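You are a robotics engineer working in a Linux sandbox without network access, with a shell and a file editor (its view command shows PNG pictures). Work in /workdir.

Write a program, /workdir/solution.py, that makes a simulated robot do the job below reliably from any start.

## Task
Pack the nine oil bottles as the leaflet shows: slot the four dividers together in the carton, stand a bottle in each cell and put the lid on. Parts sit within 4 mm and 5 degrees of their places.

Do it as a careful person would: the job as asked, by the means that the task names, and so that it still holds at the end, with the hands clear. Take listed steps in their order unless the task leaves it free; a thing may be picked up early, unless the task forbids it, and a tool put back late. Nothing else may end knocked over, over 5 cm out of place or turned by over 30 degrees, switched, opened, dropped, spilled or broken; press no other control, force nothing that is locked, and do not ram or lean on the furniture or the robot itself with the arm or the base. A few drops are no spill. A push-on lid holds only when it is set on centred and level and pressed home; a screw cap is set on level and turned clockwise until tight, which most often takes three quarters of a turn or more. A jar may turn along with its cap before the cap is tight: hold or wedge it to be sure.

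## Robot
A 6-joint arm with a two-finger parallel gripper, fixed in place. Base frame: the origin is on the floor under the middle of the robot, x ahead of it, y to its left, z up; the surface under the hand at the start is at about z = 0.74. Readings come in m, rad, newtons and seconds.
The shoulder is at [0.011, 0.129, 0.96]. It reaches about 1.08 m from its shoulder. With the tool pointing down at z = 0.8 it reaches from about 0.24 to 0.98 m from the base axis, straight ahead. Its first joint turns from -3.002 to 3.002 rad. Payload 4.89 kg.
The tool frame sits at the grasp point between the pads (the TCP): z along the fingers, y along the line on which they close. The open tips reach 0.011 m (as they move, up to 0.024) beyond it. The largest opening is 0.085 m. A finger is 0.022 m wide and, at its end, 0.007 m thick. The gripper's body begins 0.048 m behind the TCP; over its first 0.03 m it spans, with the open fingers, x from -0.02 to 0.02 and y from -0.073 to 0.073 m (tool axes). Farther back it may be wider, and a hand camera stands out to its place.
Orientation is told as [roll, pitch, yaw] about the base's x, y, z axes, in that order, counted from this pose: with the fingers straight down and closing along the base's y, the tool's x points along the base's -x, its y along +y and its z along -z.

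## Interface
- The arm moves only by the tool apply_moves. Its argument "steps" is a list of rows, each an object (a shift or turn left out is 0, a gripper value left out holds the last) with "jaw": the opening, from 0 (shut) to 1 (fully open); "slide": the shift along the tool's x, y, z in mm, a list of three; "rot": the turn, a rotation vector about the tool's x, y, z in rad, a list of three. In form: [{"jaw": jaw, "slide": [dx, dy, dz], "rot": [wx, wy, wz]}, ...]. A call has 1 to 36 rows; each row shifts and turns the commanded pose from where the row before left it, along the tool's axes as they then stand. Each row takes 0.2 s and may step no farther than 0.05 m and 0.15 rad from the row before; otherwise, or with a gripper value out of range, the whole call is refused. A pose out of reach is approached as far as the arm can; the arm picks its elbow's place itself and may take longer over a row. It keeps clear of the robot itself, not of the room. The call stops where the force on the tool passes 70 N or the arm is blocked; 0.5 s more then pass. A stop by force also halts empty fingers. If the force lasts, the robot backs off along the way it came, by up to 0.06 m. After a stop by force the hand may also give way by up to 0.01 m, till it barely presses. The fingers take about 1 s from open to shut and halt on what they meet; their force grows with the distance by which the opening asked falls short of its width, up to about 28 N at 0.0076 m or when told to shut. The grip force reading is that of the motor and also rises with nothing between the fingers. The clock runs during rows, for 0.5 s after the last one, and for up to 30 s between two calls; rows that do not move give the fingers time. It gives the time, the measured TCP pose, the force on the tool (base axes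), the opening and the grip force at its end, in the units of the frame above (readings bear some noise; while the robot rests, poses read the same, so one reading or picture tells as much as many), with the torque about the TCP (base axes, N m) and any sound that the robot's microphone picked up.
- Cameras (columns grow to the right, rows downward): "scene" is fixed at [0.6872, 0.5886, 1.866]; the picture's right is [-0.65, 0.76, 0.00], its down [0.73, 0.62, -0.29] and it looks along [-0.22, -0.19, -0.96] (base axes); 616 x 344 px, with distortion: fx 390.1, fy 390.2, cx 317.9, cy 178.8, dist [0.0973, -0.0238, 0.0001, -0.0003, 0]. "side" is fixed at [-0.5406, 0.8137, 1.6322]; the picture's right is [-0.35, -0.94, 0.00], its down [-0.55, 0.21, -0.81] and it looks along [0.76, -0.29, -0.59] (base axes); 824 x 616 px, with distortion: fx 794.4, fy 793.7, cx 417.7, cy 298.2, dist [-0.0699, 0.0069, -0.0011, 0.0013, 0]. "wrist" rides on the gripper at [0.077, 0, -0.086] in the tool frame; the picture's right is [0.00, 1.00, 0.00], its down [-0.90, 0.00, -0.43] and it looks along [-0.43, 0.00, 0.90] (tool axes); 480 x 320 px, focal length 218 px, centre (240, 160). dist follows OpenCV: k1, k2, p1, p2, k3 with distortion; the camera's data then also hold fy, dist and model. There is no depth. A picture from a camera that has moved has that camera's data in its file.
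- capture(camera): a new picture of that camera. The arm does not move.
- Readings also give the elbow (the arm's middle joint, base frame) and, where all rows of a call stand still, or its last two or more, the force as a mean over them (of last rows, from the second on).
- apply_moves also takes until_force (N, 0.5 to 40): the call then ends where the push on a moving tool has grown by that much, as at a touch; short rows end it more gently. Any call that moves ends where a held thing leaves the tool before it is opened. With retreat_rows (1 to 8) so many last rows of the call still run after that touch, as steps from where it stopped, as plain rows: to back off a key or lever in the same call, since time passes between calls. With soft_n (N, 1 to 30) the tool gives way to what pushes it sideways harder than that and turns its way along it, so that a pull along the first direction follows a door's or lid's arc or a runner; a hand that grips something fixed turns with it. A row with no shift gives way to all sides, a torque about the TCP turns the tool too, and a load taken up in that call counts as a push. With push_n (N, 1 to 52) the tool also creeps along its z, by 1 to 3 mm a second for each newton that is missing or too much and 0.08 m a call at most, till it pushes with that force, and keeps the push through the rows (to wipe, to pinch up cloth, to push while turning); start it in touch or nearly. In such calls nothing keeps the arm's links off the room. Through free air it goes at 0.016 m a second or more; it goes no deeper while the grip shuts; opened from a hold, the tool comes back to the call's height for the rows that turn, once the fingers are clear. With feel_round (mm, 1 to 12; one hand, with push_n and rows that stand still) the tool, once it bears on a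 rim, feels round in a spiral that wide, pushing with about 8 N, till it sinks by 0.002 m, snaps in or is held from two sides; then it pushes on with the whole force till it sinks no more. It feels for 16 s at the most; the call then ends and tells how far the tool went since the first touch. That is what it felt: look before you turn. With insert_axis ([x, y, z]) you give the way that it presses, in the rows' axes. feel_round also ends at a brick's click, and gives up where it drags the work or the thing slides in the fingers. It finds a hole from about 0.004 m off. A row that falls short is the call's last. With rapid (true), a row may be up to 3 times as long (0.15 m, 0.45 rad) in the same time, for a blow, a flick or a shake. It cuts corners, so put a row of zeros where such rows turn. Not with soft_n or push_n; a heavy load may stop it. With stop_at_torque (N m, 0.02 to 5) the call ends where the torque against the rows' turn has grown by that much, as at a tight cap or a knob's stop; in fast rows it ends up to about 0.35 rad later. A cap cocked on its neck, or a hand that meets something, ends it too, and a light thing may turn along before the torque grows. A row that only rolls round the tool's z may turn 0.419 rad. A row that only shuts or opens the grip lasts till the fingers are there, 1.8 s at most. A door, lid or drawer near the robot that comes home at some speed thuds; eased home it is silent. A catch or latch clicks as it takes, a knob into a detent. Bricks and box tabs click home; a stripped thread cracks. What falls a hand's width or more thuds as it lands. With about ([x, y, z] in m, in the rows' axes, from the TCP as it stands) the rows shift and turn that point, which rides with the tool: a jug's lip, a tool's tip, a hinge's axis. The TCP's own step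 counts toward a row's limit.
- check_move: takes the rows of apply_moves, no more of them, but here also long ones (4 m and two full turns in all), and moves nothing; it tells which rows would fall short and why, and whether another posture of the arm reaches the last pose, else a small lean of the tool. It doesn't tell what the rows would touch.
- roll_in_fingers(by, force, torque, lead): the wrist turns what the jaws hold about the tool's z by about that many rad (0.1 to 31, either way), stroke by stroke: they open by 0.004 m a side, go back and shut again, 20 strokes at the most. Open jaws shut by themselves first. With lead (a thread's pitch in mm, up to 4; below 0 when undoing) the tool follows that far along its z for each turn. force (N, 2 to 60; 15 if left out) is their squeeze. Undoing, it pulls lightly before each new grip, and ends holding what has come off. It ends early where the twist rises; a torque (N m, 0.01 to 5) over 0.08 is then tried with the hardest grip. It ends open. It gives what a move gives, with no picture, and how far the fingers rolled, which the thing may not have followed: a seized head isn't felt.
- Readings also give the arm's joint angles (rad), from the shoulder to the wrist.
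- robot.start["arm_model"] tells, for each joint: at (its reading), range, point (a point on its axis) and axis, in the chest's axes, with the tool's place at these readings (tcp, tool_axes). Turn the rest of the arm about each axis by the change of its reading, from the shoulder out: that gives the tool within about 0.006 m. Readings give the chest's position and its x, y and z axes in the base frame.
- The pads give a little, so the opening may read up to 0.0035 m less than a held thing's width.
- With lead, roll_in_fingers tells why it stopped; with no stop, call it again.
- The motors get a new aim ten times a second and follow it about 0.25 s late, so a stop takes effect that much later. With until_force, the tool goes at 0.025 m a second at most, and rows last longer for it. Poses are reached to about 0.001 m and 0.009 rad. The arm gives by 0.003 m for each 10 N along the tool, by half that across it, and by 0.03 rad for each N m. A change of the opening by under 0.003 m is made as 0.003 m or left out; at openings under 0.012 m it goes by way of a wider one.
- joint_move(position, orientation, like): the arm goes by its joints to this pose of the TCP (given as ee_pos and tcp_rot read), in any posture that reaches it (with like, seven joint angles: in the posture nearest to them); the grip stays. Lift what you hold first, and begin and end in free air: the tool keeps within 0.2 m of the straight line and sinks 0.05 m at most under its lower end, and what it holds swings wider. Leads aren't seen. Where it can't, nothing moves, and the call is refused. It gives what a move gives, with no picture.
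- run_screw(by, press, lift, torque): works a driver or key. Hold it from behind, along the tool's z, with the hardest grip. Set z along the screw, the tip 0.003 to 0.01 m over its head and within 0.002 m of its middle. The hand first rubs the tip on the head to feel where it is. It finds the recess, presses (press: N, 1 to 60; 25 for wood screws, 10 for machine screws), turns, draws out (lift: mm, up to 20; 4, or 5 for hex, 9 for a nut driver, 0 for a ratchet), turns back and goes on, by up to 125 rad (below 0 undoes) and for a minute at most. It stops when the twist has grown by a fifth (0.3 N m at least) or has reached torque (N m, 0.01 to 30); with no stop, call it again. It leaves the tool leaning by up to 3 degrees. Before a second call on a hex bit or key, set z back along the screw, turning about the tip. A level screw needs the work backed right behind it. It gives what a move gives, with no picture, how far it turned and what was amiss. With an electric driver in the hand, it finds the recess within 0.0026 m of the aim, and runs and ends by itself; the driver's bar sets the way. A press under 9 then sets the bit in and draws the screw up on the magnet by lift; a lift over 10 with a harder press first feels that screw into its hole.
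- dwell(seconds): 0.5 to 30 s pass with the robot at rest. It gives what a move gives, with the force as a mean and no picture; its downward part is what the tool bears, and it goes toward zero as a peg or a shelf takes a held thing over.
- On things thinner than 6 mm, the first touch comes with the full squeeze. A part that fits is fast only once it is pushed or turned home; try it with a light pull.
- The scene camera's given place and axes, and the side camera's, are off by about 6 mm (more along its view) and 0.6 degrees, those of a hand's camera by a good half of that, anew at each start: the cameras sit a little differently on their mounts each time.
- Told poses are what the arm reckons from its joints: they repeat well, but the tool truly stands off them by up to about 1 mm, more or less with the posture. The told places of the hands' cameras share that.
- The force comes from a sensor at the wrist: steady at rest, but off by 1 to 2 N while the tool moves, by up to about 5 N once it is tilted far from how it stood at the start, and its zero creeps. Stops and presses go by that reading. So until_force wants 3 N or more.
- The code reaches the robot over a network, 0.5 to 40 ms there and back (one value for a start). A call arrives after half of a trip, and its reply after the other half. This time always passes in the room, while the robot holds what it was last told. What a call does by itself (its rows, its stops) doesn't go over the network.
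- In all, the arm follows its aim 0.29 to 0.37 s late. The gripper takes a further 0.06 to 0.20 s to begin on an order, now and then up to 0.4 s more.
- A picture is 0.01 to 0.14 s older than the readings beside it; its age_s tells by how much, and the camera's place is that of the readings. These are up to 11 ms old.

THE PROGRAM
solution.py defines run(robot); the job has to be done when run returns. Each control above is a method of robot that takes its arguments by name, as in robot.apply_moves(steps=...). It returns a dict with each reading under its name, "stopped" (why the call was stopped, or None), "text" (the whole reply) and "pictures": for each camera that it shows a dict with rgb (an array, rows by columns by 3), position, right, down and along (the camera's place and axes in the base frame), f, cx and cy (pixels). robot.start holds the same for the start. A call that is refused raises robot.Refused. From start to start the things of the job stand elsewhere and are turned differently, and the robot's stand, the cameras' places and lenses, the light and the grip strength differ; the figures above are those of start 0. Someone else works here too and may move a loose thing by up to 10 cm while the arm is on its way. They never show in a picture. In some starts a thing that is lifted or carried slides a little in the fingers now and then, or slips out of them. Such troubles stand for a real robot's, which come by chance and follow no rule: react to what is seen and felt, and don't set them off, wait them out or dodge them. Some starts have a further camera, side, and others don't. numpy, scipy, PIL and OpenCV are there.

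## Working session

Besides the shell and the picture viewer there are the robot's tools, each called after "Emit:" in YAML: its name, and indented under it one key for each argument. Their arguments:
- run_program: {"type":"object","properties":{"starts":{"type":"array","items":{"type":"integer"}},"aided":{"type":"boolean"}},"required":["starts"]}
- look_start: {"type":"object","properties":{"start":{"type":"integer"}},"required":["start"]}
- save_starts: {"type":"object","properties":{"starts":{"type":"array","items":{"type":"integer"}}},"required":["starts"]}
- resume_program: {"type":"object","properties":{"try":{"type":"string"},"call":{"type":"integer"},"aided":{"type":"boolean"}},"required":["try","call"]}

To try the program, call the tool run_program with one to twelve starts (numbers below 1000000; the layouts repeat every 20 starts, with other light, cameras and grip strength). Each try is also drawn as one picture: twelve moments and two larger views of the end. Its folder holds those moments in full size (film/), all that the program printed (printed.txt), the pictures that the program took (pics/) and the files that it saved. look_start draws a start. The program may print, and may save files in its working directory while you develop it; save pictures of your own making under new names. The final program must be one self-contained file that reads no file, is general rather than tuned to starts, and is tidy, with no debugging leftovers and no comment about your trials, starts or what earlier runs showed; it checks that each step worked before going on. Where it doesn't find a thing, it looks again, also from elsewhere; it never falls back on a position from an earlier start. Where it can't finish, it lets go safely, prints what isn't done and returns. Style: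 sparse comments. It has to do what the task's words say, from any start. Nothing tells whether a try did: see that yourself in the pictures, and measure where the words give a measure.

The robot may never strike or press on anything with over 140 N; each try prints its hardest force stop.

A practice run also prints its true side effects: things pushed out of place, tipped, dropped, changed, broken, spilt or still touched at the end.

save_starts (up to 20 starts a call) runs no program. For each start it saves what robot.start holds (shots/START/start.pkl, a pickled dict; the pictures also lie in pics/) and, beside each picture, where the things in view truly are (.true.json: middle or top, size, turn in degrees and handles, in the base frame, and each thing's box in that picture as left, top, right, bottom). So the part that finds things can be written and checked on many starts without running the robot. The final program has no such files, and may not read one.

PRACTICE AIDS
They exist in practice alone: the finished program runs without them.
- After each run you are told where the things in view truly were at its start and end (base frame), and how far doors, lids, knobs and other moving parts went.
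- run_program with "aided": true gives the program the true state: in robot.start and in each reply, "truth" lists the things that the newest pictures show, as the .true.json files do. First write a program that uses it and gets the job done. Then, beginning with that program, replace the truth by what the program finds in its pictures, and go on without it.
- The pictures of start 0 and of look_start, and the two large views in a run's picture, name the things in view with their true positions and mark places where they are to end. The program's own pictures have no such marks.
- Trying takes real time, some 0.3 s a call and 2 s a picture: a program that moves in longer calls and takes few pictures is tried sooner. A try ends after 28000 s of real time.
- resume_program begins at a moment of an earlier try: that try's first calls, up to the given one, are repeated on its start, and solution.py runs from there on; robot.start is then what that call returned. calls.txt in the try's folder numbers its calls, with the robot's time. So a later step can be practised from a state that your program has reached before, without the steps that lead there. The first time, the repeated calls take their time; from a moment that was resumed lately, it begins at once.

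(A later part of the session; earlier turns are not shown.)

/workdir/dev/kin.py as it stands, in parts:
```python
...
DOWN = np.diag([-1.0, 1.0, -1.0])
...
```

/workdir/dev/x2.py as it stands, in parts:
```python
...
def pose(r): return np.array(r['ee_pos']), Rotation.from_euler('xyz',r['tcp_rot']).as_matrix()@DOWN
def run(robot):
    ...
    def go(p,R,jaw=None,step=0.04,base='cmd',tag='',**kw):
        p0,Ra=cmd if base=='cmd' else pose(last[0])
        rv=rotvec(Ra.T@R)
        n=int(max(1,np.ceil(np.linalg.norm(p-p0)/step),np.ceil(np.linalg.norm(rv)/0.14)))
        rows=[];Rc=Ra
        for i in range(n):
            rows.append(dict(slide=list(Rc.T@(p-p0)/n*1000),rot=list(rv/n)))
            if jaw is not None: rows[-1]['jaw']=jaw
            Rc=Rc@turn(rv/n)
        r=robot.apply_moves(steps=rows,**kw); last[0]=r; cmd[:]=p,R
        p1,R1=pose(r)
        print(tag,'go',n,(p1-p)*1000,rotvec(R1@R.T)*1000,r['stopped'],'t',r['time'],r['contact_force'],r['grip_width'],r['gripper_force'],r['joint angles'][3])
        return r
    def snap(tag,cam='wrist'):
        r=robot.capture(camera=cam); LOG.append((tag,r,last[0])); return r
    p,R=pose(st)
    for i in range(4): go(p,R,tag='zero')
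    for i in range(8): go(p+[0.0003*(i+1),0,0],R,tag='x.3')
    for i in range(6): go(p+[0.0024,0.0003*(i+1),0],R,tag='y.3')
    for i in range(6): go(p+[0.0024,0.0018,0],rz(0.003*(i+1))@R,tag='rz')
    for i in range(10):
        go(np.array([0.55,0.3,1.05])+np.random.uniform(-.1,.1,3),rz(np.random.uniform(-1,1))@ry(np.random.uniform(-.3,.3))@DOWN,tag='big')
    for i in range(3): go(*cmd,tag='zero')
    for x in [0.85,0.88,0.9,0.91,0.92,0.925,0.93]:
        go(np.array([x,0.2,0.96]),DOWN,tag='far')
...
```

Emit:
run_program:
  starts: [0]
  aided: true

```text
start 0: the program ran to its end; ended at 83 s after 85 calls; force stops 0; side effects: none; picture: runs/004_start0/film.png
truly, at the start (base frame, m): bottle carton middle [0.568, 0.452, 0.776], turned -47.0 degrees; long divider middle [0.637, 0.113, 0.778], turned -47.0 degrees; cross divider middle [0.687, 0.159, 0.778], turned -47.0 degrees; long divider middle [0.662, 0.136, 0.778], turned -47.0 degrees; cross divider middle [0.712, 0.182, 0.778], turned -47.0 degrees; oil bottle middle [0.356, 0.802, 0.794], turned -64.0 degrees; oil bottle middle [0.44, 0.517, 0.794], turned 123.0 degrees; oil bottle middle [0.449, 0.615, 0.794], turned -64.0 degrees; oil bottle middle [0.513, 0.277, 0.794], turned -100.0 degrees; oil bottle middle [0.177, 0.616, 0.794], turned -22.0 degrees; oil bottle middle [0.326, 0.483, 0.794], turned -82.0 degrees; oil bottle middle [0.468, 0.37, 0.794], turned -135.0 degrees; oil bottle middle [0.296, 0.614, 0.794], turned -86.0 degrees; oil bottle middle [0.576, 0.666, 0.794], turned -141.0 degrees; carton lid middle [0.822, 0.319, 0.789], turned -65.0 degrees; divider stand middle [0.675, 0.148, 0.752], turned -47.0 degrees
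truly, at the end (base frame, m): bottle carton middle [0.567, 0.452, 0.776], turned -47.0 degrees; long divider middle [0.587, 0.47, 0.776], turned -47.0 degrees; cross divider middle [0.687, 0.159, 0.778], turned -47.0 degrees; long divider middle [0.662, 0.136, 0.778], turned -47.0 degrees; cross divider middle [0.712, 0.182, 0.778], turned -47.0 degrees; oil bottle middle [0.356, 0.802, 0.794], turned -64.0 degrees; oil bottle middle [0.44, 0.517, 0.794], turned 123.0 degrees; oil bottle middle [0.449, 0.615, 0.794], turned -64.0 degrees; oil bottle middle [0.513, 0.277, 0.794], turned -100.0 degrees; oil bottle middle [0.177, 0.616, 0.794], turned -22.0 degrees; oil bottle middle [0.326, 0.483, 0.794], turned -82.0 degrees; oil bottle middle [0.468, 0.37, 0.794], turned -135.0 degrees; oil bottle middle [0.296, 0.614, 0.794], turned -86.0 degrees; oil bottle middle [0.576, 0.666, 0.794], turned -141.0 degrees; carton lid middle [0.822, 0.319, 0.789], turned -65.0 degrees; leaflet middle [0.719, 0.759, 0.873], turned -49.0 degrees
ow's line, as far along as the tool got
 go 1 [-0.21 -1.05 15.3 ] [-1.27  4.29  2.31] None t 81.7 [-0.2, -0.1, 0.4] 0.0168 0.1 1.485
 go 3 [0.4 0.4 0.3] [ 1.37 -1.46 -0.  ] None t 83.0 [0.6, -0.1, 0.4] 0.0168 0.1 1.368
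[{'name': 'bottle carton', 'centre': [0.567, 0.452, 0.776], 'size': [0.182, 0.168, 0.072], 'yaw': -47.0, 'tilt': 0, 'foot_top_z': [0.74, 0.812]}, {'name': 'long divider', 'centre': [0.587, 0.47, 0.776], 'size': [0.174, 0.003, 0.064], 'yaw': -47.0, 'tilt': 0, 'foot_top_z': [0.744, 0.808]}, {'name': 'cross divider', 'centre': [0.687, 0.159, 0.778], 'size': [0.16, 0.003, 0.064], 'yaw': -47.0, 'tilt': 0, 'foot_top_z': [0.746, 0.81]}, {'name': 'long divider', 'centre': [0.662, 0.136, 0.778], 'size': [0.174, 0.003, 0.064], 'yaw': -47.0, 'tilt': 0, 'foot_top_z': [0.746, 0.81]}, {'name': 'cross divider', 'centre': [0.712, 0.182, 0.778], 'size': [0.16, 0.003, 0.064], 'yaw': -47.0, 'tilt': 0, 'foot_top_z': [0.746, 0.81]}, {'name': 'oil bottle', 'centre': [0.356, 0.802, 0.794], 'size': [0.046, 0.046, 0.108], 'yaw': -64.0, 'tilt': 0, 'foot_top_z': [0.74, 0.848]}, {'name': 'oil bottle', 'centre': [0.44, 0.517, 0.794], 'size': [0.046, 0.046, 0.108], 'yaw': 123.0, 'tilt': 0, 'foot_top_z': [0.74, 0.848]}, {'name': 'oil bottle', 'centre': [0.449, 0.615, 0.794], 'size': [0.046, 0.046, 0.108], 'yaw': -64.0, 'tilt': 0, 'foot_top_z': [0.74, 0.848]}, {'name': 'oil bottle', 'centre': [0.513, 0.277, 0.794], 'size': [0.046, 0.046, 0.108], 'yaw': -100.0, 'tilt': 0, 'foot_top_z': [0.74, 0.848]}, {'name': 'oil bottle', 'centre': [0.177, 0.616, 0.794], 'size': [0.046, 0.046, 0.108], 'yaw': -22.0, 'tilt': 0, 'foot_top_z': [0.74, 0.848]}, {'name': 'oil bottle', 'centre': [0.326, 0.483, 0.794], 'size': [0.046, 0.046, 0.108], 'yaw': -82.0, 'tilt': 0, 'foot_top_z': [0.74, 0.848]}, {'name': 'oil bottle', 'centre': [0.468, 0.37, 0.794], 'size': [0.046, 0.046, 0.108], 'yaw': -135.0, 'tilt': 0, 'foot_top_z': [0.74, 0.848]}, {'name': 'oil bottle', 'centre': [0.296, 0.614, 0.794], 'size': [0.046, 0.046, 0.108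], 'yaw': -86.0, 'tilt': 0, 'foot_top_z': [0.74, 0.848]}, {'name': 'oil bottle', 'centre': [0.576, 0.666, 0.794], 'size': [0.046, 0.046, 0.108], 'yaw': -141.0, 'tilt': 0, 'foot_top_z': [0.74, 0.848]}, {'name': 'carton lid', 'centre': [0.822, 0.319, 0.789], 'size': [0.192, 0.178, 0.099], 'yaw': -65.0, 'tilt': 0, 'foot_top_z': [0.74, 0.839]}, {'name': 'leaflet', 'centre': [0.719, 0.759, 0.873], 'size': [0.42, 0.193, 0.265], 'yaw': -49.0, 'tilt': 0, 'foot_top_z': [0.74, 1.005]}]
```

```bash
cd /workdir; d=$(ls -d runs/*/ | tail -1); echo $d; grep -v "^elbow\|^chest\|^joint" $d/printed.txt | cut -c1-400
```

```text
runs/004_start0/
zero go 1 [0. 0. 0.] [0. 0. 0.] None t 0.9 [0.1, 0.3, -0.1] 0.0852 0.1 1.468
zero go 1 [ 0.   0.  -0.1] [0. 0. 0.] None t 1.7 [0.2, 0.1, 0.0] 0.0852 0.0 1.468
zero go 1 [0. 0. 0.] [0. 0. 0.] None t 2.5 [-0.1, -0.1, -0.2] 0.0852 0.0 1.468
zero go 1 [ 0.   0.  -0.1] [0. 0. 0.] None t 3.4 [-0.1, 0.0, 0.1] 0.0852 0.2 1.468
x.3 go 1 [-0.3  0.   0. ] [0. 0. 0.] None t 4.2 [-0.1, 0.3, 0.3] 0.0852 0.1 1.468
x.3 go 1 [-0.6  0.   0. ] [0. 0. 0.] None t 5.1 [0.0, 0.1, -0.2] 0.0852 0.1 1.468
x.3 go 1 [ 0.5 -0.1  0.3] [0. 0. 0.] None t 5.9 [0.4, 0.2, 0.4] 0.0852 0.1 1.464
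x.3 go 1 [ 0.2 -0.1  0.3] [0. 0. 0.] None t 6.8 [0.6, 0.3, 0.2] 0.0852 0.2 1.464
x.3 go 1 [-0.1 -0.1  0.3] [0. 0. 0.] None t 7.6 [0.8, 0.1, 0.4] 0.0852 0.0 1.464
x.3 go 1 [-0.4 -0.1  0.3] [0. 0. 0.] None t 8.4 [0.9, 0.4, 0.3] 0.0852 0.1 1.464
x.3 go 1 [-0.7 -0.1  0.3] [0. 0. 0.] None t 9.3 [0.4, 0.2, 0.3] 0.0852 0.1 1.464
x.3 go 1 [-0.4  0.8 -0.2] [0. 0. 0.] None t 10.1 [-0.1, 0.3, 0.4] 0.0852 0.1 1.461
y.3 go 1 [-0.4  0.5 -0.1] [0. 0. 0.] None t 11.0 [0.1, 0.5, 0.5] 0.0852 0.0 1.461
y.3 go 1 [-0.4  0.2 -0.1] [0. 0. 0.] None t 11.8 [-0.2, 0.3, 0.4] 0.0852 0.1 1.461
y.3 go 1 [-0.4 -0.1 -0.1] [0. 0. 0.] None t 12.7 [-0.3, 0.3, 0.5] 0.0852 0.0 1.461
y.3 go 1 [ 0.4 -0.1 -0.1] [0. 0. 0.] None t 13.5 [0.2, -0.3, 0.5] 0.0852 0.1 1.457
y.3 go 1 [ 0.4 -0.4 -0.1] [0. 0. 0.] None t 14.3 [0.4, -0.1, 0.0] 0.0852 0.0 1.457
y.3 go 1 [-0.3  0.  -0.1] [0. 0. 0.] None t 15.2 [0.1, -0.4, 0.2] 0.0852 0.1 1.459
rz go 1 [-0.3  0.  -0.1] [ 0.  0. -3.] None t 16.0 [0.2, -0.3, 0.2] 0.0852 0.0 1.459
rz go 1 [-0.3  0.  -0.1] [ 0.01 -1.    3.  ] None t 16.9 [-0.2, -0.4, 0.3] 0.0852 0.1 1.459
rz go 1 [-0.3  0.  -0.1] [ 0.01 -1.   -0.  ] None t 17.7 [-0.3, -0.7, 0.4] 0.0852 0.0 1.459
rz go 1 [-0.3  0.  -0.1] [ 0.01 -1.   -3.  ] None t 18.6 [-0.1, -0.4, 0.3] 0.0852 0.0 1.459
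rz go 1 [-0.3  0.  -0.1] [ 0.01 -1.    3.  ] None t 19.4 [-0.2, 0.0, 0.2] 0.0852 0.1 1.459
rz go 1 [-0.3  0.  -0.1] [ 0.02 -1.   -0.  ] None t 20.2 [-0.1, -0.1, 0.1] 0.0852 0.1 1.459
big go 4 [-0.45 -0.45 -0.48] [-0.93 -3.23 -1.87] None t 21.7 [-0.4, 1.9, -0.7] 0.0852 0.0 1.689
big go 5 [ 0.87 -0.5   0.1 ] [ 2.78  2.97 -3.03] None t 23.3 [0.3, -1.2, 0.9] 0.0852 0.2 1.534
big go 4 [-0.36  0.34 -0.22] [-2.41 -0.52 -1.35] None t 24.8 [-0.4, -0.2, 0.4] 0.0852 0.0 1.759
big go 4 [-0.18  0.1  -0.49] [ 2.99 -0.01 -2.12] None t 26.2 [-0.1, -0.8, 1.5] 0.0852 0.1 1.864
big go 5 [ 0.18 -0.33 -0.2 ] [-0.98  1.25  0.56] None t 27.9 [0.0, -0.4, 0.0] 0.0852 0.0 1.475
big go 12 [-0.28  0.7  -0.41] [-2.36 -4.07  1.79] None t 30.9 [0.2, -0.3, 0.0] 0.0852 0.0 1.047
big go 13 [ 0.59 -0.3   0.53] [-6.35 -0.63  0.21] None t 34.2 [-0.4, 1.5, 0.0] 0.0852 0.1 1.517
big go 10 [-0.39 -0.45  0.55] [-4.28 -1.16 -1.33] None t 36.8 [0.8, 1.1, -0.7] 0.0852 0.2 1.442
big go 10 [-0.45  0.23  0.45] [-0.87 -6.7   2.16] None t 39.5 [-0.1, 1.3, -0.2] 0.0852 0.1 1.588
big go 3 [ 0.33 -0.04  0.27] [-0.94 -2.84  0.15] None t 40.7 [0.3, 2.2, 0.2] 0.0852 0.1 1.772
zero go 1 [ 0.43 -0.04  0.27] [-2.74 -3.58  0.6 ] None t 41.5 [-0.3, 1.8, 0.3] 0.0852 0.1 1.772
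zero go 1 [0.33 0.06 0.27] [-2.74 -3.58  0.6 ] None t 42.4 [-0.4, 1.9, 0.3] 0.0852 0.1 1.772
zero go 1 [0.43 0.06 0.27] [-2.74 -3.58  0.6 ] None t 43.2 [-0.1, 1.7, 0.0] 0.0852 0.1 1.772
far go 10 [ 0.2 -0.1  1. ] [-3.  2.  0.] None t 45.9 [-0.8, 0.2, -0.1] 0.0852 0.0 0.843
far go 1 [-0.1  0.4  0.8] [-5.  2.  0.] None t 46.7 [-0.2, -0.6, -0.1] 0.0852 0.1 0.658
far go 1 [0.2 0.4 1.5] [-3.  0.  0.] None t 47.5 [-0.1, -0.5, 0.0] 0.0852 0.1 0.494
far go 1 [0.5 0.5 0.8] [-3.  0.  0.] None t 48.4 [-0.4, -0.4, 0.3] 0.0852 0.1 0.393
far go 1 [0.4 0.5 1.5] [-3. -2. -0.] None t 49.2 [0.8, -0.9, 0.7] 0.0852 0.0 0.255
far go 1 [0.  0.1 1.7] [-3. -2. -0.] None t 50.1 [-0.6, -0.3, 0.0] 0.0852 0.1 0.141
far go 1 [-1.3  0.5  0.5] [ 2.   -7.    0.01] None t 51.1 [-0.6, -0.6, 0.1] 0.0852 0.0 0.093
 go 6 [ 0.8 -0.2  1.4] [0. 4. 0.] None t 53.0 [0.8, -0.3, 0.4] 0.0852 0.1 1.459
jaw 0.6 go 1 [ 1.6 -0.9  1.5] [0. 4. 0.] None t 54.3 [0.3, -0.1, 0.1] 0.0512 0.1 1.457
jaw 0.4 go 1 [ 1.6 -0.9  1.5] [0. 4. 0.] None t 55.6 [-0.1, 0.2, 0.0] 0.0344 0.0 1.457
jaw 0.3 go 1 [ 1.6 -0.9  1.5] [0. 4. 0.] None t 56.7 [0.0, -0.1, -0.2] 0.0252 0.1 1.457
jaw 0.2 go 1 [ 1.6 -0.9  1.5] [0. 4. 0.] None t 58.0 [0.0, 0.0, -0.1] 0.0172 0.0 1.457
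jaw 0.1 go 1 [ 1.6 -0.9  1.5] [0. 4. 0.] None t 59.0 [0.2, 0.1, -0.1] 0.0084 0.1 1.457
jaw 0 go 1 [ 1.6 -0.9  1.5] [0. 4. 0.] None t 60.3 [-0.1, -0.1, 0.0] 0.0 22.8 1.457
jaw 0.25 go 1 [ 1.6 -0.9  1.5] [0. 4. 0.] None t 61.6 [0.1, -0.1, 0.0] 0.0208 0.1 1.457
time: 61.6
ee_pos: [0.7016, 0.1991, 0.9615]
tcp_rot: [0.0, 0.004, 0.0]
contact_force: [0.1, -0.1, 0.0]
mean force: [0.1, 0.04, -0.03]
moment: [0.05, 0.02, -0.02]
grip_width: 0.0208
gripper_force: 0.1
 go 6 [ 1.5 -1.   2.6] [-1.36  1.46  0.3 ] None t 63.5 [-0.3, 0.5, 0.6] 0.0208 0.0 1.801
 go 2 [ 1.5 -0.7  2.8] [-2.73  2.92  2.3 ] None t 64.6 [0.6, -0.3, 0.6] 0.0208 0.1 1.848
 go 4 [ 1.  -0.8  2.4] [-2.73  2.92  2.3 ] None t 66.0 [-0.2, -0.1, 0.1] 0.0208 0.0 1.878
 go 1 [ 1.  -0.8  2.4] [-2.73  2.92  2.3 ] None t 67.5 [-0.2, -0.3, 0.1] 0.0028 23.1 1.878
time: 67.5
ee_pos: [0.638, 0.1122, 0.8124]
tcp_rot: [-0.004, 0.0, -0.818]
contact_force: [-0.2, -0.3, 0.1]
mean force: [-0.22, -0.28, 0.15]
moment: [0.06, -0.04, 0.02]
grip_width: 0.0028
gripper_force: 23.1
 go 5 [ 1.2 -0.5  2.3] [-2.73  2.92  2.3 ] None t 69.2 [0.1, -0.2, 0.3] 0.0028 23.0 1.789
 go 10 [ 1.49 -1.35  2.2 ] [-1.27  4.29  2.31] None t 72.8 [0.2, -0.6, -0.1] 0.0028 22.9 1.37
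 go 2 [ 0.89 -0.85  1.5 ] [-1.27  4.29  2.31] None t 74.8 [0.4, 0.2, 0.2] 0.0028 23.1 1.424
 go 4 [ 0.79 -0.65  1.8 ] [-1.27  4.29  2.31] None t 76.3 [-0.1, 0.6, 0.6] 0.0028 22.8 1.438
time: 76.3
ee_pos: [0.5889, 0.4701, 0.8718]
tcp_rot: [-0.004, 0.002, -0.818]
contact_force: [-0.1, 0.6, 0.6]
moment: [-0.06, -0.02, 0.01]
grip_width: 0.0028
gripper_force: 22.8
 go 5 [ 0.19 -0.85  1.9 ] [-1.27  4.29  2.31] None t 78.0 [-0.1, 0.7, 0.6] 0.0028 23.1 1.457
time: 78.0
ee_pos: [0.5883, 0.4699, 0.8519]
tcp_rot: [-0.004, 0.002, -0.818]
contact_force: [-0.1, 0.7, 0.6]
moment: [-0.08, -0.01, 0.01]
grip_width: 0.0028
gripper_force: 23.1
 go 10 [ 0.69 -0.65 15.5 ] [-1.27  4.29  2.31] stopped in row 10: the force on the tool changed by as much as was asked; the commanded pose now lies on the row's line, as far along as the tool got t 80.5 [0.3, 0.0, 0.6] 0.0028 22.9 1.482
time: 80.5
ee_pos: [0.5888, 0.4701, 0.8155]
tcp_rot: [-0.004, 0.002, -0.818]
contact_force: [0.3, 0.0, 0.6]
moment: [0.0, 0.05, 0.01]
grip_width: 0.0028
gripper_force: 22.9
stopped in row 10: the force on the tool changed by as much as was asked; the commanded pose now lies on the row's line, as far along as the tool got
 go 1 [-0.21 -1.05 15.3 ] [-1.27  4.29  2.31] None t 81.7 [-0.2, -0.1, 0.4] 0.0168 0.1 1.485
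 go 3 [0.4 0.4 0.3] [ 1.37 -1.46 -0.  ] None t 83.0 [0.6, -0.1, 0.4] 0.0168 0.1 1.368
[{'name': 'bottle carton', 'centre': [0.567, 0.452, 0.776], 'size': [0.182, 0.168, 0.072], 'yaw': -47.0, 'tilt': 0, 'foot_top_z': [0.74, 0.812]}, {'name': 'long divider', 'centre': [0.587, 0.47, 0.776], 'size': [0.174, 0.003, 0.064], 'yaw': -47.0, 'tilt': 0, 'foot_top_z': [0.744, 0.808]}, {'name': 'cross divider', 'centre': [0.687, 0.159, 0.778], 'size': [0.16, 0.003, 0.064], 'yaw': -47.0, 'tilt':
```

```bash
cd /workdir; cat > dev/mont.py <<'EOF'
import cv2,sys,numpy as np
def mont(ims,out,cols=4,k=1.0,gain=1.4,labels=None):
    o=[]
    for i,im in enumerate(ims):
        im=np.clip(im.astype(float)*gain,0,255).astype(np.uint8)
        s=min(480*k/im.shape[1],320*k/im.shape[0])
        im=cv2.resize(im,None,fx=s,fy=s,interpolation=cv2.INTER_CUBIC if s>=1 else cv2.INTER_AREA)
        c=np.zeros((int(320*k),int(480*k),3),np.uint8);c[:im.shape[0],:im.shape[1]]=im[:c.shape[0],:c.shape[1]]
        if labels: cv2.putText(c,str(labels[i]),(4,16),0,0.5,(0,255,255),1)
        o.append(c)
    while len(o)%cols: o.append(o[0]*0)
    cv2.imwrite(out,np.vstack([np.hstack(o[i:i+cols]) for i in range(0,len(o),cols)]))
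EOF
python3 -c "
import sys;sys.path.insert(0,'dev')
from mont import *
import pickle
st,L=pickle.load(open('runs/004_start0/log.pkl','rb'))
ims=[list(s['pictures'].values())[0]['rgb'][...,::-1] for t,s,r in L]
idx=[0,2,5,7,9,10,11,14,15,17,18,20]
mont([ims[i] for i in idx],'v/a.png',3,1.3,labels=[f'{i} {L[i][0]}' for i in idx])
for t,s,r in L[10:]:
    print(t,r['ee_pos'],[(x['centre'],x['tilt']) for x in s['truth'] if x['name']=='long divider'])
"
```

```text
held [0.638, 0.1122, 0.8124] [([0.637, 0.113, 0.778], 0), ([0.662, 0.136, 0.778], 0)]
held [0.6382, 0.1125, 0.9103] [([0.637, 0.113, 0.876], 0), ([0.662, 0.136, 0.778], 0)]
held [0.6382, 0.1125, 0.9103] [([0.637, 0.113, 0.876], 0), ([0.662, 0.136, 0.778], 0)]
held [0.6382, 0.1125, 0.9103] [([0.637, 0.113, 0.876], 0), ([0.662, 0.136, 0.778], 0)]
held [0.5896, 0.4694, 0.9322] [([0.589, 0.47, 0.897], 0), ([0.662, 0.136, 0.778], 0)]
held [0.589, 0.4699, 0.8865] [([0.588, 0.471, 0.847], 0), ([0.662, 0.136, 0.778], 0)]
ins [0.5889, 0.4701, 0.8718] [([0.588, 0.471, 0.833], 0), ([0.662, 0.136, 0.778], 0)]
ins [0.5883, 0.4699, 0.8519] [([0.587, 0.47, 0.813], 0), ([0.662, 0.136, 0.778], 0)]
ins [0.5888, 0.4701, 0.8155] [([0.587, 0.471, 0.776], 0), ([0.662, 0.136, 0.778], 0)]
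rel [0.5879, 0.4697, 0.8153] [([0.587, 0.47, 0.776], 0), ([0.662, 0.136, 0.778], 0)]
rel [0.5883, 0.4701, 0.9356] [([0.587, 0.47, 0.776], 0), ([0.662, 0.136, 0.778], 0)]
```

View /workdir/v/a.png

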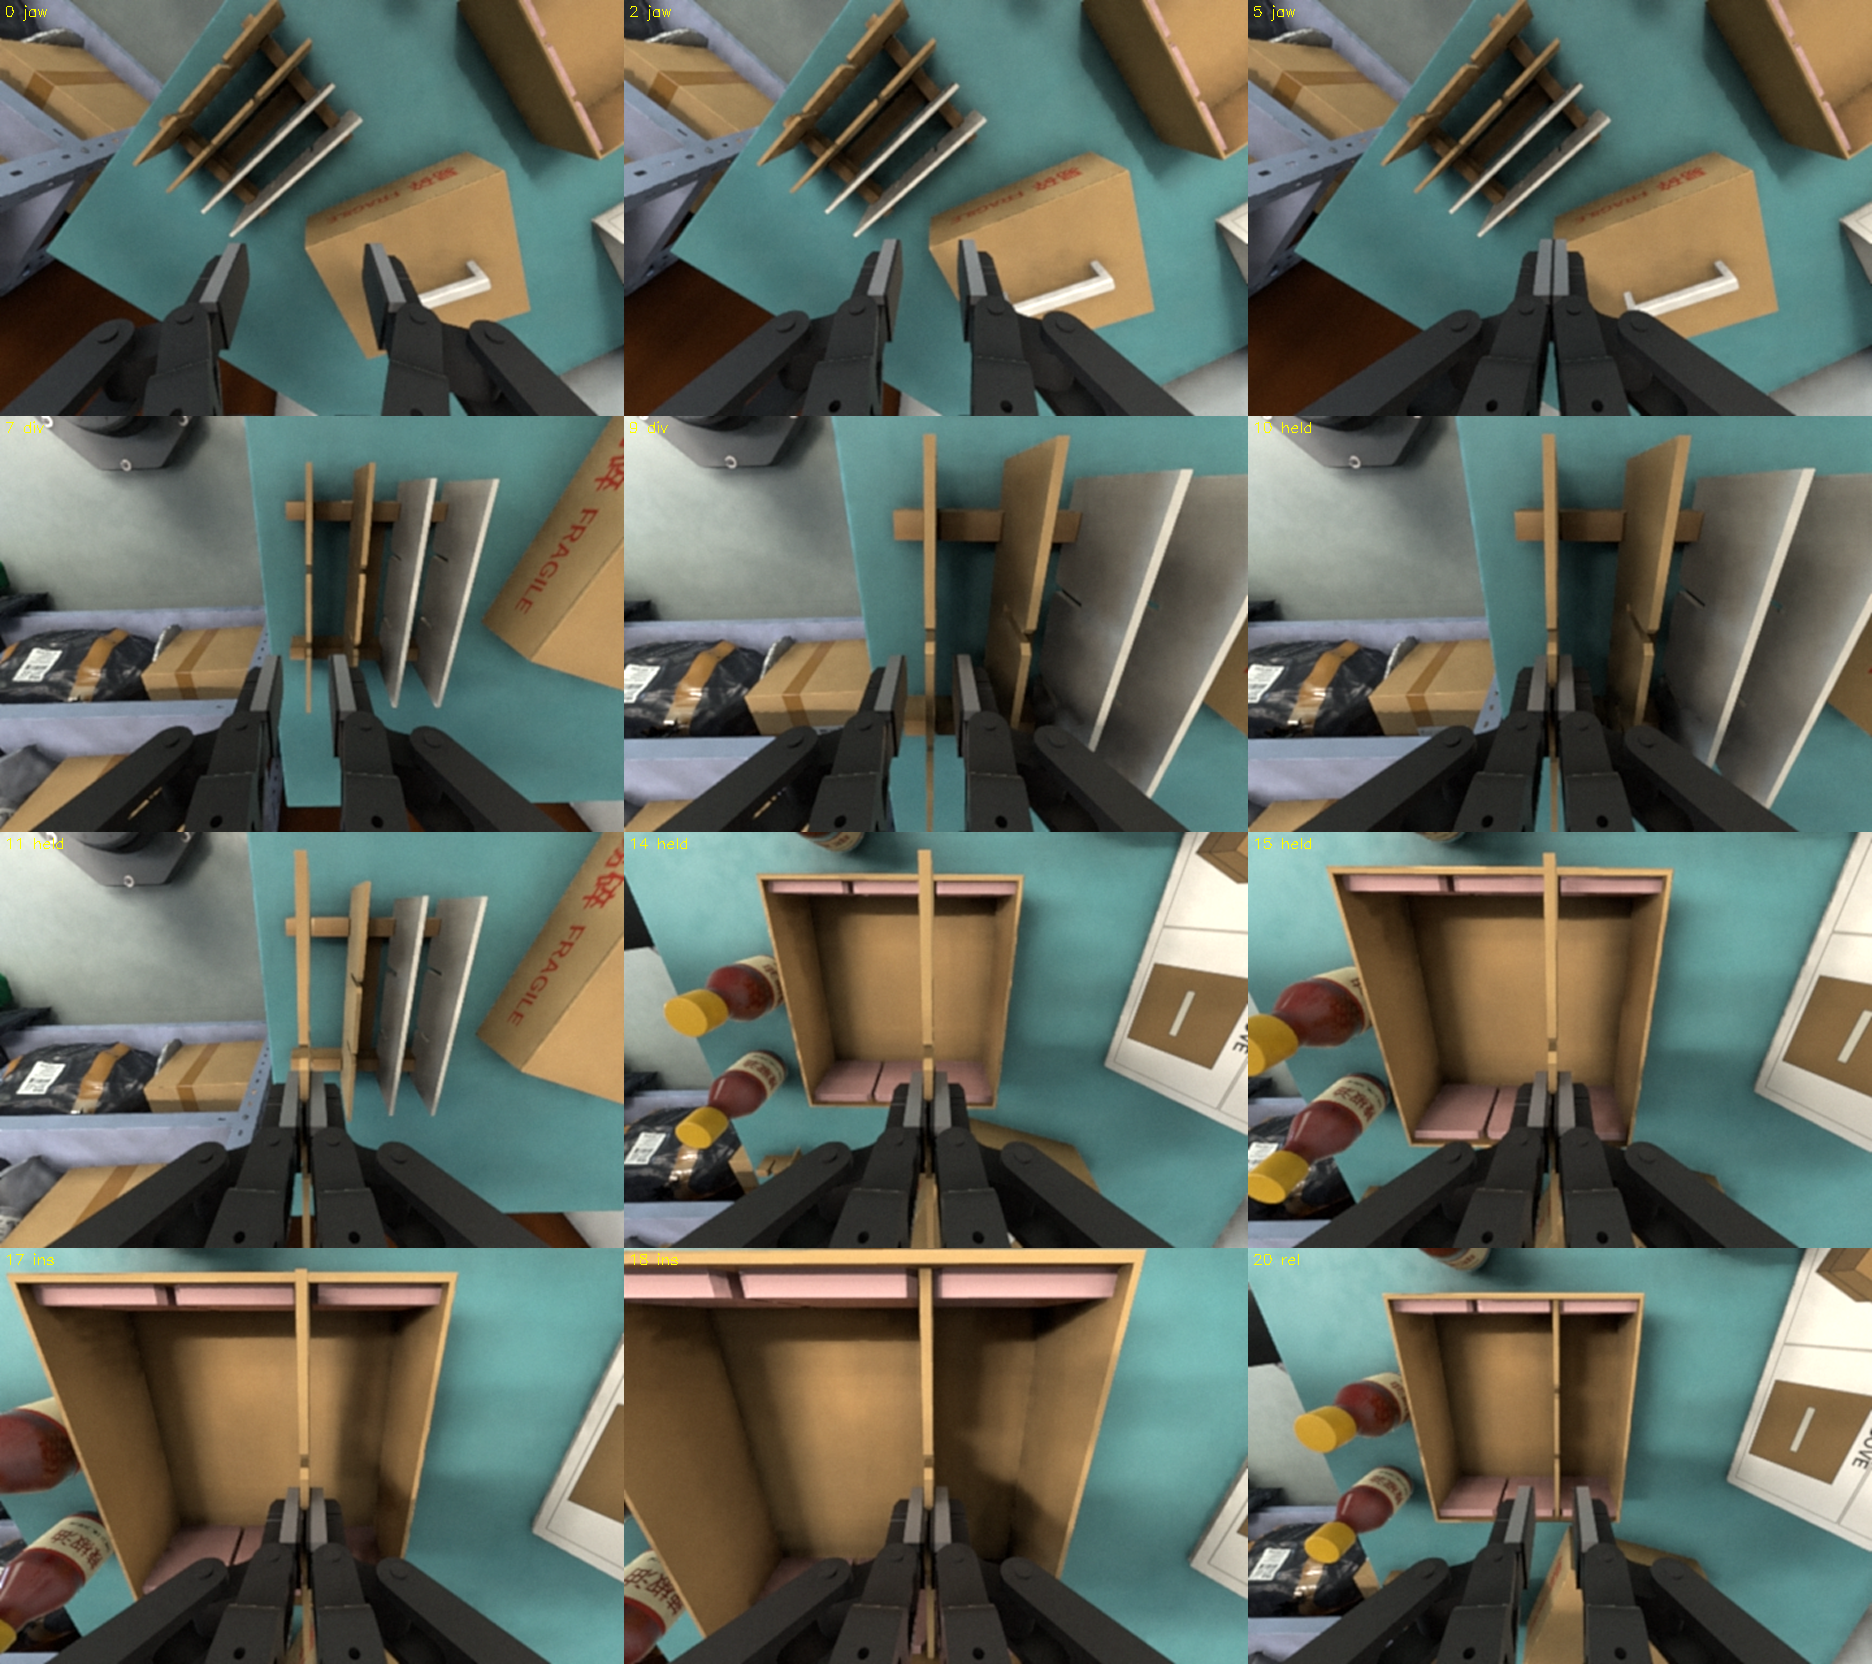

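```bash
cd /workdir; python3 - <<'EOF'
s=open('dev/x2.py').read()
i=s.index("    p,R=pose(st)\n")
s=s[:i].replace("r['joint angles'][3])","np.delete(r['joint angles'],2)*1000)").replace(",'t',r['time'],r['contact_force'],r['grip_width'],r['gripper_force']","")+'''
    p=np.array([0.86,0.134,0.9]);R=DOWN
    go(p,R)
    for d,n in (([0,1,0],'y'),([1,0,0],'x')):
        for k in list(range(1,15))+list(range(13,-1,-1)):
            go(p+np.array(d)*0.00025*k,R,tag=f'{n}{k*.25:.2f}')
    for k in range(4):
        go(p+[0,0,0.02],R,tag='away'); go(p,R,tag='back')
        go(p+[0,0.02,0],R,tag='away'); go(p,R,tag='back')
'''
open('solution.py','w').write(s)
EOF
```

```text
(no output)
```

Emit:
run_program:
  starts: [1]
  aided: true

```text
start 1: the program ran to its end; ended at 73 s after 73 calls; force stops 0; side effects: none; picture: runs/005_start1/film.png
truly, at the start (base frame, m): bottle carton middle [0.723, 0.395, 0.776], turned -133.0 degrees; long divider middle [0.672, 0.088, 0.778], turned -48.0 degrees; cross divider middle [0.722, 0.133, 0.778], turned -48.0 degrees; long divider middle [0.697, 0.11, 0.778], turned -48.0 degrees; cross divider middle [0.747, 0.156, 0.778], turned -48.0 degrees; oil bottle middle [0.441, 0.419, 0.794], turned -148.0 degrees; oil bottle middle [0.418, 0.554, 0.794], turned 79.0 degrees; oil bottle middle [0.608, 0.6, 0.794], turned 133.0 degrees; oil bottle middle [0.255, 0.677, 0.794], turned -169.0 degrees; oil bottle middle [0.556, 0.309, 0.794], turned 134.0 degrees; oil bottle middle [0.511, 0.641, 0.794], turned -30.0 degrees; oil bottle middle [0.531, 0.536, 0.794], turned -41.0 degrees; oil bottle middle [0.23, 0.541, 0.794], turned 39.0 degrees; oil bottle middle [0.374, 0.722, 0.794], turned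 -131.0 degrees; carton lid middle [0.935, 0.253, 0.789], turned -66.0 degrees
truly, at the end (base frame, m): bottle carton middle [0.723, 0.395, 0.776], turned -133.0 degrees; long divider middle [0.672, 0.088, 0.778], turned -48.0 degrees; cross divider middle [0.722, 0.133, 0.778], turned -48.0 degrees; long divider middle [0.697, 0.11, 0.778], turned -48.0 degrees; cross divider middle [0.747, 0.156, 0.778], turned -48.0 degrees; oil bottle middle [0.441, 0.419, 0.794], turned -148.0 degrees; oil bottle middle [0.418, 0.554, 0.794], turned 79.0 degrees; oil bottle middle [0.608, 0.6, 0.794], turned 133.0 degrees; oil bottle middle [0.255, 0.677, 0.794], turned -169.0 degrees; oil bottle middle [0.556, 0.309, 0.794], turned 134.0 degrees; oil bottle middle [0.511, 0.641, 0.794], turned -30.0 degrees; oil bottle middle [0.531, 0.536, 0.794], turned -41.0 degrees; oil bottle middle [0.23, 0.541, 0.794], turned 39.0 degrees; oil bottle middle [0.374, 0.722, 0.794], turned -131.0 degrees; carton lid middle [0.935, 0.253, 0.789], turned -66.0 degrees; divider stand middle [0.709, 0.122, 0.752], turned -48.0 degrees
0.] None [   0.  860.  955. 1815. 1571.    0.]
x3.25 go 1 [-0.55  0.2   0.1 ] [0. 0. 0.] None [   0.  860.  955. 1815. 1571.    0.]
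x3.00 go 1 [-0.3  0.1  0. ] [0. 0. 0.] None [   0.  860.  955. 1815. 1571.    0.]
x2.75 go 1 [-0.05  0.2   0.1 ] [0. 0. 0.] None [   0.  860.  955. 1815. 1571.    0.]
x2.50 go 1 [0.2 0.1 0. ] [0. 0. 0.] None [   0.  860.  955. 1815. 1571.    0.]
x2.25 go 1 [0.45 0.2  0.1 ] [0. 0. 0.] None [   0.  860.  955. 1815. 1571.    0.]
x2.00 go 1 [-0.6  0.4 -0.2] [0. 0. 0.] None [   0.  859.  960. 1817. 1571.    0.]
x1.75 go 1 [-0.25  0.4  -0.1 ] [0. 0. 0.] None [   0.  859.  960. 1817. 1571.    0.]
x1.50 go 1 [ 0.   0.4 -0.1] [0. 0. 0.] None [   0.  859.  960. 1817. 1571.    0.]
x1.25 go 1 [ 0.25  0.4  -0.1 ] [0. 0. 0.] None [   0.  859.  960. 1817. 1571.    0.]
x1.00 go 1 [-0.6  0.3 -0.2] [0. 0. 0.] None [   0.  855.  965. 1820. 1571.    0.]
x0.75 go 1 [-0.35  0.3  -0.1 ] [0. 0. 0.] None [   0.  855.  965. 1820. 1571.    0.]
x0.50 go 1 [-0.1  0.3 -0.2] [0. 0. 0.] None [   0.  855.  965. 1820. 1571.    0.]
x0.25 go 1 [ 0.15  0.3  -0.2 ] [0. 0. 0.] None [   0.  855.  965. 1820. 1571.    0.]
x0.00 go 1 [ 0.4  0.3 -0.1] [0. 0. 0.] None [   0.  855.  965. 1820. 1571.    0.]
away go 1 [-0.1  0.4  0.2] [0. 0. 0.] None [   0.  840.  941. 1780. 1571.    0.]
back go 1 [ 0.1  0.5 -0.5] [0. 2. 0.] None [   0.  853.  969. 1820. 1571.    0.]
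away go 1 [-0.2 -0.4 -0.3] [0. 0. 0.] None [  24.  862.  951. 1813. 1571.   24.]
back go 1 [ 0.3  0.6 -0.4] [0. 0. 0.] None [   0.  855.  967. 1820. 1571.    0.]
away go 1 [ 0.1  0.  -0.1] [0. 0. 0.] None [   0.  841.  939. 1780. 1571.    0.]
back go 1 [0.1 0.1 0. ] [0. 2. 0.] None [   0.  853.  967. 1820. 1571.    0.]
away go 1 [-0.2 -0.3 -0.5] [0. 0. 0.] None [  24.  864.  951. 1813. 1571.   24.]
back go 1 [ 0.2 -0.2 -0.6] [0. 0. 0.] None [   0.  855.  969. 1822. 1571.   -2.]
away go 1 [ 0.2 -0.4 -0.4] [0. 0. 0.] None [   0.  841.  939. 1780. 1571.    0.]
back go 1 [ 0.  -0.3  0.1] [0. 2. 0.] None [   0.  855.  965. 1819. 1571.    0.]
away go 1 [ 0.1  0.2 -0.2] [0. 0. 0.] None [  26.  864.  948. 1812. 1571.   24.]
back go 1 [-0.4  0.3 -0.5] [2. 0. 0.] None [   0.  853.  970. 1822. 1569.    0.]
away go 1 [0.  0.2 0.3] [0. 0. 0.] None [   0.  840.  941. 1780. 1571.    0.]
back go 1 [0.  0.2 0.3] [0. 2. 0.] None [   0.  853.  967. 1820. 1571.    0.]
away go 1 [ 0.2  0.1 -0.3] [-2.  0.  0.] None [  26.  864.  948. 1813. 1573.   26.]
back go 1 [-0.1  0.2 -0.7] [0. 0. 0.] None [   0.  853.  969. 1822. 1571.    0.]
```

```bash
cd /workdir; d=$(ls -d runs/*/ | tail -1); echo $d; cat $d/printed.txt | sed 's/None//;s/go 1//;s/  */ /g' | cut -c1-120
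```

```text
runs/005_start1/
 9 [-0.6 -0.1 -0.5] [0. 4. 0.] [ 0. 853. 967. 1819. 1571. 0.]
y0.25 [-0.5 -0.05 -0.4 ] [0. 0. 0.] [ 0. 853. 970. 1822. 1571. 0.]
y0.50 [-0.5 -0.3 -0.3] [0. 0. 0.] [ 0. 853. 970. 1822. 1571. 0.]
y0.75 [-0.2 0.45 -0.3 ] [0. 0. 0.] [ 2. 853. 969. 1822. 1571. 2.]
y1.00 [-0.2 0.2 -0.3] [0. 0. 0.] [ 2. 853. 969. 1822. 1571. 2.]
y1.25 [-0.2 -0.05 -0.2 ] [0. 0. 0.] [ 2. 853. 969. 1822. 1571. 2.]
y1.50 [-0.2 0.7 -0.2] [0. 0. 0.] [ 3. 855. 967. 1820. 1571. 3.]
y1.75 [-0.2 0.45 -0.2 ] [0. 0. 0.] [ 3. 855. 967. 1820. 1571. 3.]
y2.00 [-0.2 0.2 -0.1] [0. 0. 0.] [ 3. 855. 967. 1820. 1571. 3.]
y2.25 [ 0. 0.65 -0.1 ] [0. 0. 0.] [ 3. 855. 967. 1820. 1571. 3.]
y2.50 [0. 0.2 0. ] [0. 0. 0.] [ 3. 855. 967. 1820. 1571. 3.]
y2.75 [-0.1 1.05 0. ] [0. 0. 0.] [ 5. 855. 965. 1820. 1571. 5.]
y3.00 [-0.1 0.4 0.1] [0. 0. 0.] [ 3. 855. 965. 1820. 1571. 3.]
y3.25 [0.3 1.15 0.2 ] [0. 0. 0.] [ 5. 855. 963. 1819. 1571. 5.]
y3.50 [0.3 0.8 0.1] [0. 0. 0.] [ 5. 855. 963. 1819. 1571. 5.]
y3.25 [0.3 1.05 0.2 ] [0. 0. 0.] [ 5. 855. 963. 1819. 1571. 5.]
y3.00 [-0.1 0.2 -0.2] [0. 0. 0.] [ 3. 855. 965. 1820. 1571. 3.]
y2.75 [-0.1 0.55 -0.1 ] [0. 0. 0.] [ 3. 855. 965. 1820. 1571. 3.]
y2.50 [-0.1 0.8 -0.1] [0. 0. 0.] [ 3. 855. 965. 1820. 1571. 3.]
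y2.25 [-0.1 1.05 -0.1 ] [0. 0. 0.] [ 3. 855. 965. 1820. 1571. 3.]
y2.00 [-0.3 0.4 0. ] [0. 0. 0.] [ 3. 853. 967. 1820. 1571. 3.]
y1.75 [-0.3 0.75 0. ] [0. 0. 0.] [ 3. 853. 967. 1820. 1571. 3.]
y1.50 [-0.3 1. 0. ] [0. 0. 0.] [ 3. 853. 967. 1820. 1571. 3.]
y1.25 [-0.4 0.25 -0.1 ] [0. 0. 0.] [ 2. 853. 969. 1822. 1571. 2.]
y1.00 [-0.4 0.5 0. ] [0. 0. 0.] [ 2. 853. 969. 1822. 1571. 2.]
y0.75 [-0.4 0.75 0. ] [0. 0. 0.] [ 2. 853. 969. 1822. 1571. 2.]
y0.50 [-0.3 -0.1 0. ] [0. 0. 0.] [ 0. 853. 970. 1822. 1571. 0.]
y0.25 [-0.4 0.15 0.1 ] [0. 0. 0.] [ 0. 853. 970. 1822. 1571. 0.]
y0.00 [-0.4 0.4 0.1] [0. 0. 0.] [ 0. 853. 970. 1822. 1571. 0.]
x0.25 [-0.35 0.4 0.2 ] [0. 0. 0.] [ 0. 853. 969. 1822. 1571. 0.]
x0.50 [ 0.1 0.2 -0.2] [0. 0. 0.] [ 0. 855. 965. 1820. 1571. 0.]
x0.75 [-0.15 0.2 -0.2 ] [0. 0. 0.] [ 0. 855. 965. 1820. 1571. 0.]
x1.00 [-0.4 0.2 -0.2] [0. 0. 0.] [ 0. 855. 965. 1820. 1571. 0.]
x1.25 [-0.65 0.2 -0.2 ] [0. 0. 0.] [ 0. 855. 965. 1820. 1571. 0.]
x1.50 [0. 0.1 0. ] [0. 0. 0.] [ 0. 859. 960. 1817. 1571. 0.]
x1.75 [-0.25 0.1 -0.1 ] [0. 0. 0.] [ 0. 859. 960. 1817. 1571. 0.]
x2.00 [-0.5 0.1 0. ] [0. 0. 0.] [ 0. 859. 960. 1817. 1571. 0.]
x2.25 [-0.75 0.1 -0.1 ] [0. 0. 0.] [ 0. 859. 960. 1817. 1571. 0.]
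x2.50 [0.2 0.1 0.2] [0. 0. 0.] [ 0. 860. 955. 1815. 1571. 0.]
x2.75 [-0.05 0.2 0. ] [0. 0. 0.] [ 0. 860. 955. 1815. 1571. 0.]
x3.00 [-0.3 0.1 0.1] [0. 0. 0.] [ 0. 860. 955. 1815. 1571. 0.]
x3.25 [-0.55 0.2 0.1 ] [0. 0. 0.] [ 0. 860. 955. 1815. 1571. 0.]
x3.50 [-0.8 0.1 0. ] [0. 0. 0.] [ 0. 860. 955. 1815. 1571. 0.]
x3.25 [-0.55 0.2 0.1 ] [0. 0. 0.] [ 0. 860. 955. 1815. 1571. 0.]
x3.00 [-0.3 0.1 0. ] [0. 0. 0.] [ 0. 860. 955. 1815. 1571. 0.]
x2.75 [-0.05 0.2 0.1 ] [0. 0. 0.] [ 0. 860. 955. 1815. 1571. 0.]
x2.50 [0.2 0.1 0. ] [0. 0. 0.] [ 0. 860. 955. 1815. 1571. 0.]
x2.25 [0.45 0.2 0.1 ] [0. 0. 0.] [ 0. 860. 955. 1815. 1571. 0.]
x2.00 [-0.6 0.4 -0.2] [0. 0. 0.] [ 0. 859. 960. 1817. 1571. 0.]
x1.75 [-0.25 0.4 -0.1 ] [0. 0. 0.] [ 0. 859. 960. 1817. 1571. 0.]
x1.50 [ 0. 0.4 -0.1] [0. 0. 0.] [ 0. 859. 960. 1817. 1571. 0.]
x1.25 [ 0.25 0.4 -0.1 ] [0. 0. 0.] [ 0. 859. 960. 1817. 1571. 0.]
x1.00 [-0.6 0.3 -0.2] [0. 0. 0.] [ 0. 855. 965. 1820. 1571. 0.]
x0.75 [-0.35 0.3 -0.1 ] [0. 0. 0.] [ 0. 855. 965. 1820. 1571. 0.]
x0.50 [-0.1 0.3 -0.2] [0. 0. 0.] [ 0. 855. 965. 1820. 1571. 0.]
x0.25 [ 0.15 0.3 -0.2 ] [0. 0. 0.] [ 0. 855. 965. 1820. 1571. 0.]
x0.00 [ 0.4 0.3 -0.1] [0. 0. 0.] [ 0. 855. 965. 1820. 1571. 0.]
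away [-0.1 0.4 0.2] [0. 0. 0.] [ 0. 840. 941. 1780. 1571. 0.]
back [ 0.1 0.5 -0.5] [0. 2. 0.] [ 0. 853. 969. 1820. 1571. 0.]
away [-0.2 -0.4 -0.3] [0. 0. 0.] [ 24. 862. 951. 1813. 1571. 24.]
back [ 0.3 0.6 -0.4] [0. 0. 0.] [ 0. 855. 967. 1820. 1571. 0.]
away [ 0.1 0. -0.1] [0. 0. 0.] [ 0. 841. 939. 1780. 1571. 0.]
back [0.1 0.1 0. ] [0. 2. 0.] [ 0. 853. 967. 1820. 1571. 0.]
away [-0.2 -0.3 -0.5] [0. 0. 0.] [ 24. 864. 951. 1813. 1571. 24.]
back [ 0.2 -0.2 -0.6] [0. 0. 0.] [ 0. 855. 969. 1822. 1571. -2.]
away [ 0.2 -0.4 -0.4] [0. 0. 0.] [ 0. 841. 939. 1780. 1571. 0.]
back [ 0. -0.3 0.1] [0. 2. 0.] [ 0. 855. 965. 1819. 1571. 0.]
away [ 0.1 0.2 -0.2] [0. 0. 0.] [ 26. 864. 948. 1812. 1571. 24.]
back [-0.4 0.3 -0.5] [2. 0. 0.] [ 0. 853. 970. 1822. 1569. 0.]
away [0. 0.2 0.3] [0. 0. 0.] [ 0. 840. 941. 1780. 1571. 0.]
back [0. 0.2 0.3] [0. 2. 0.] [ 0. 853. 967. 1820. 1571. 0.]
away [ 0.2 0.1 -0.3] [-2. 0. 0.] [ 26. 864. 948. 1813. 1573. 26.]
back [-0.1 0.2 -0.7] [0. 0. 0.] [ 0. 853. 969. 1822. 1571. 0.]
```

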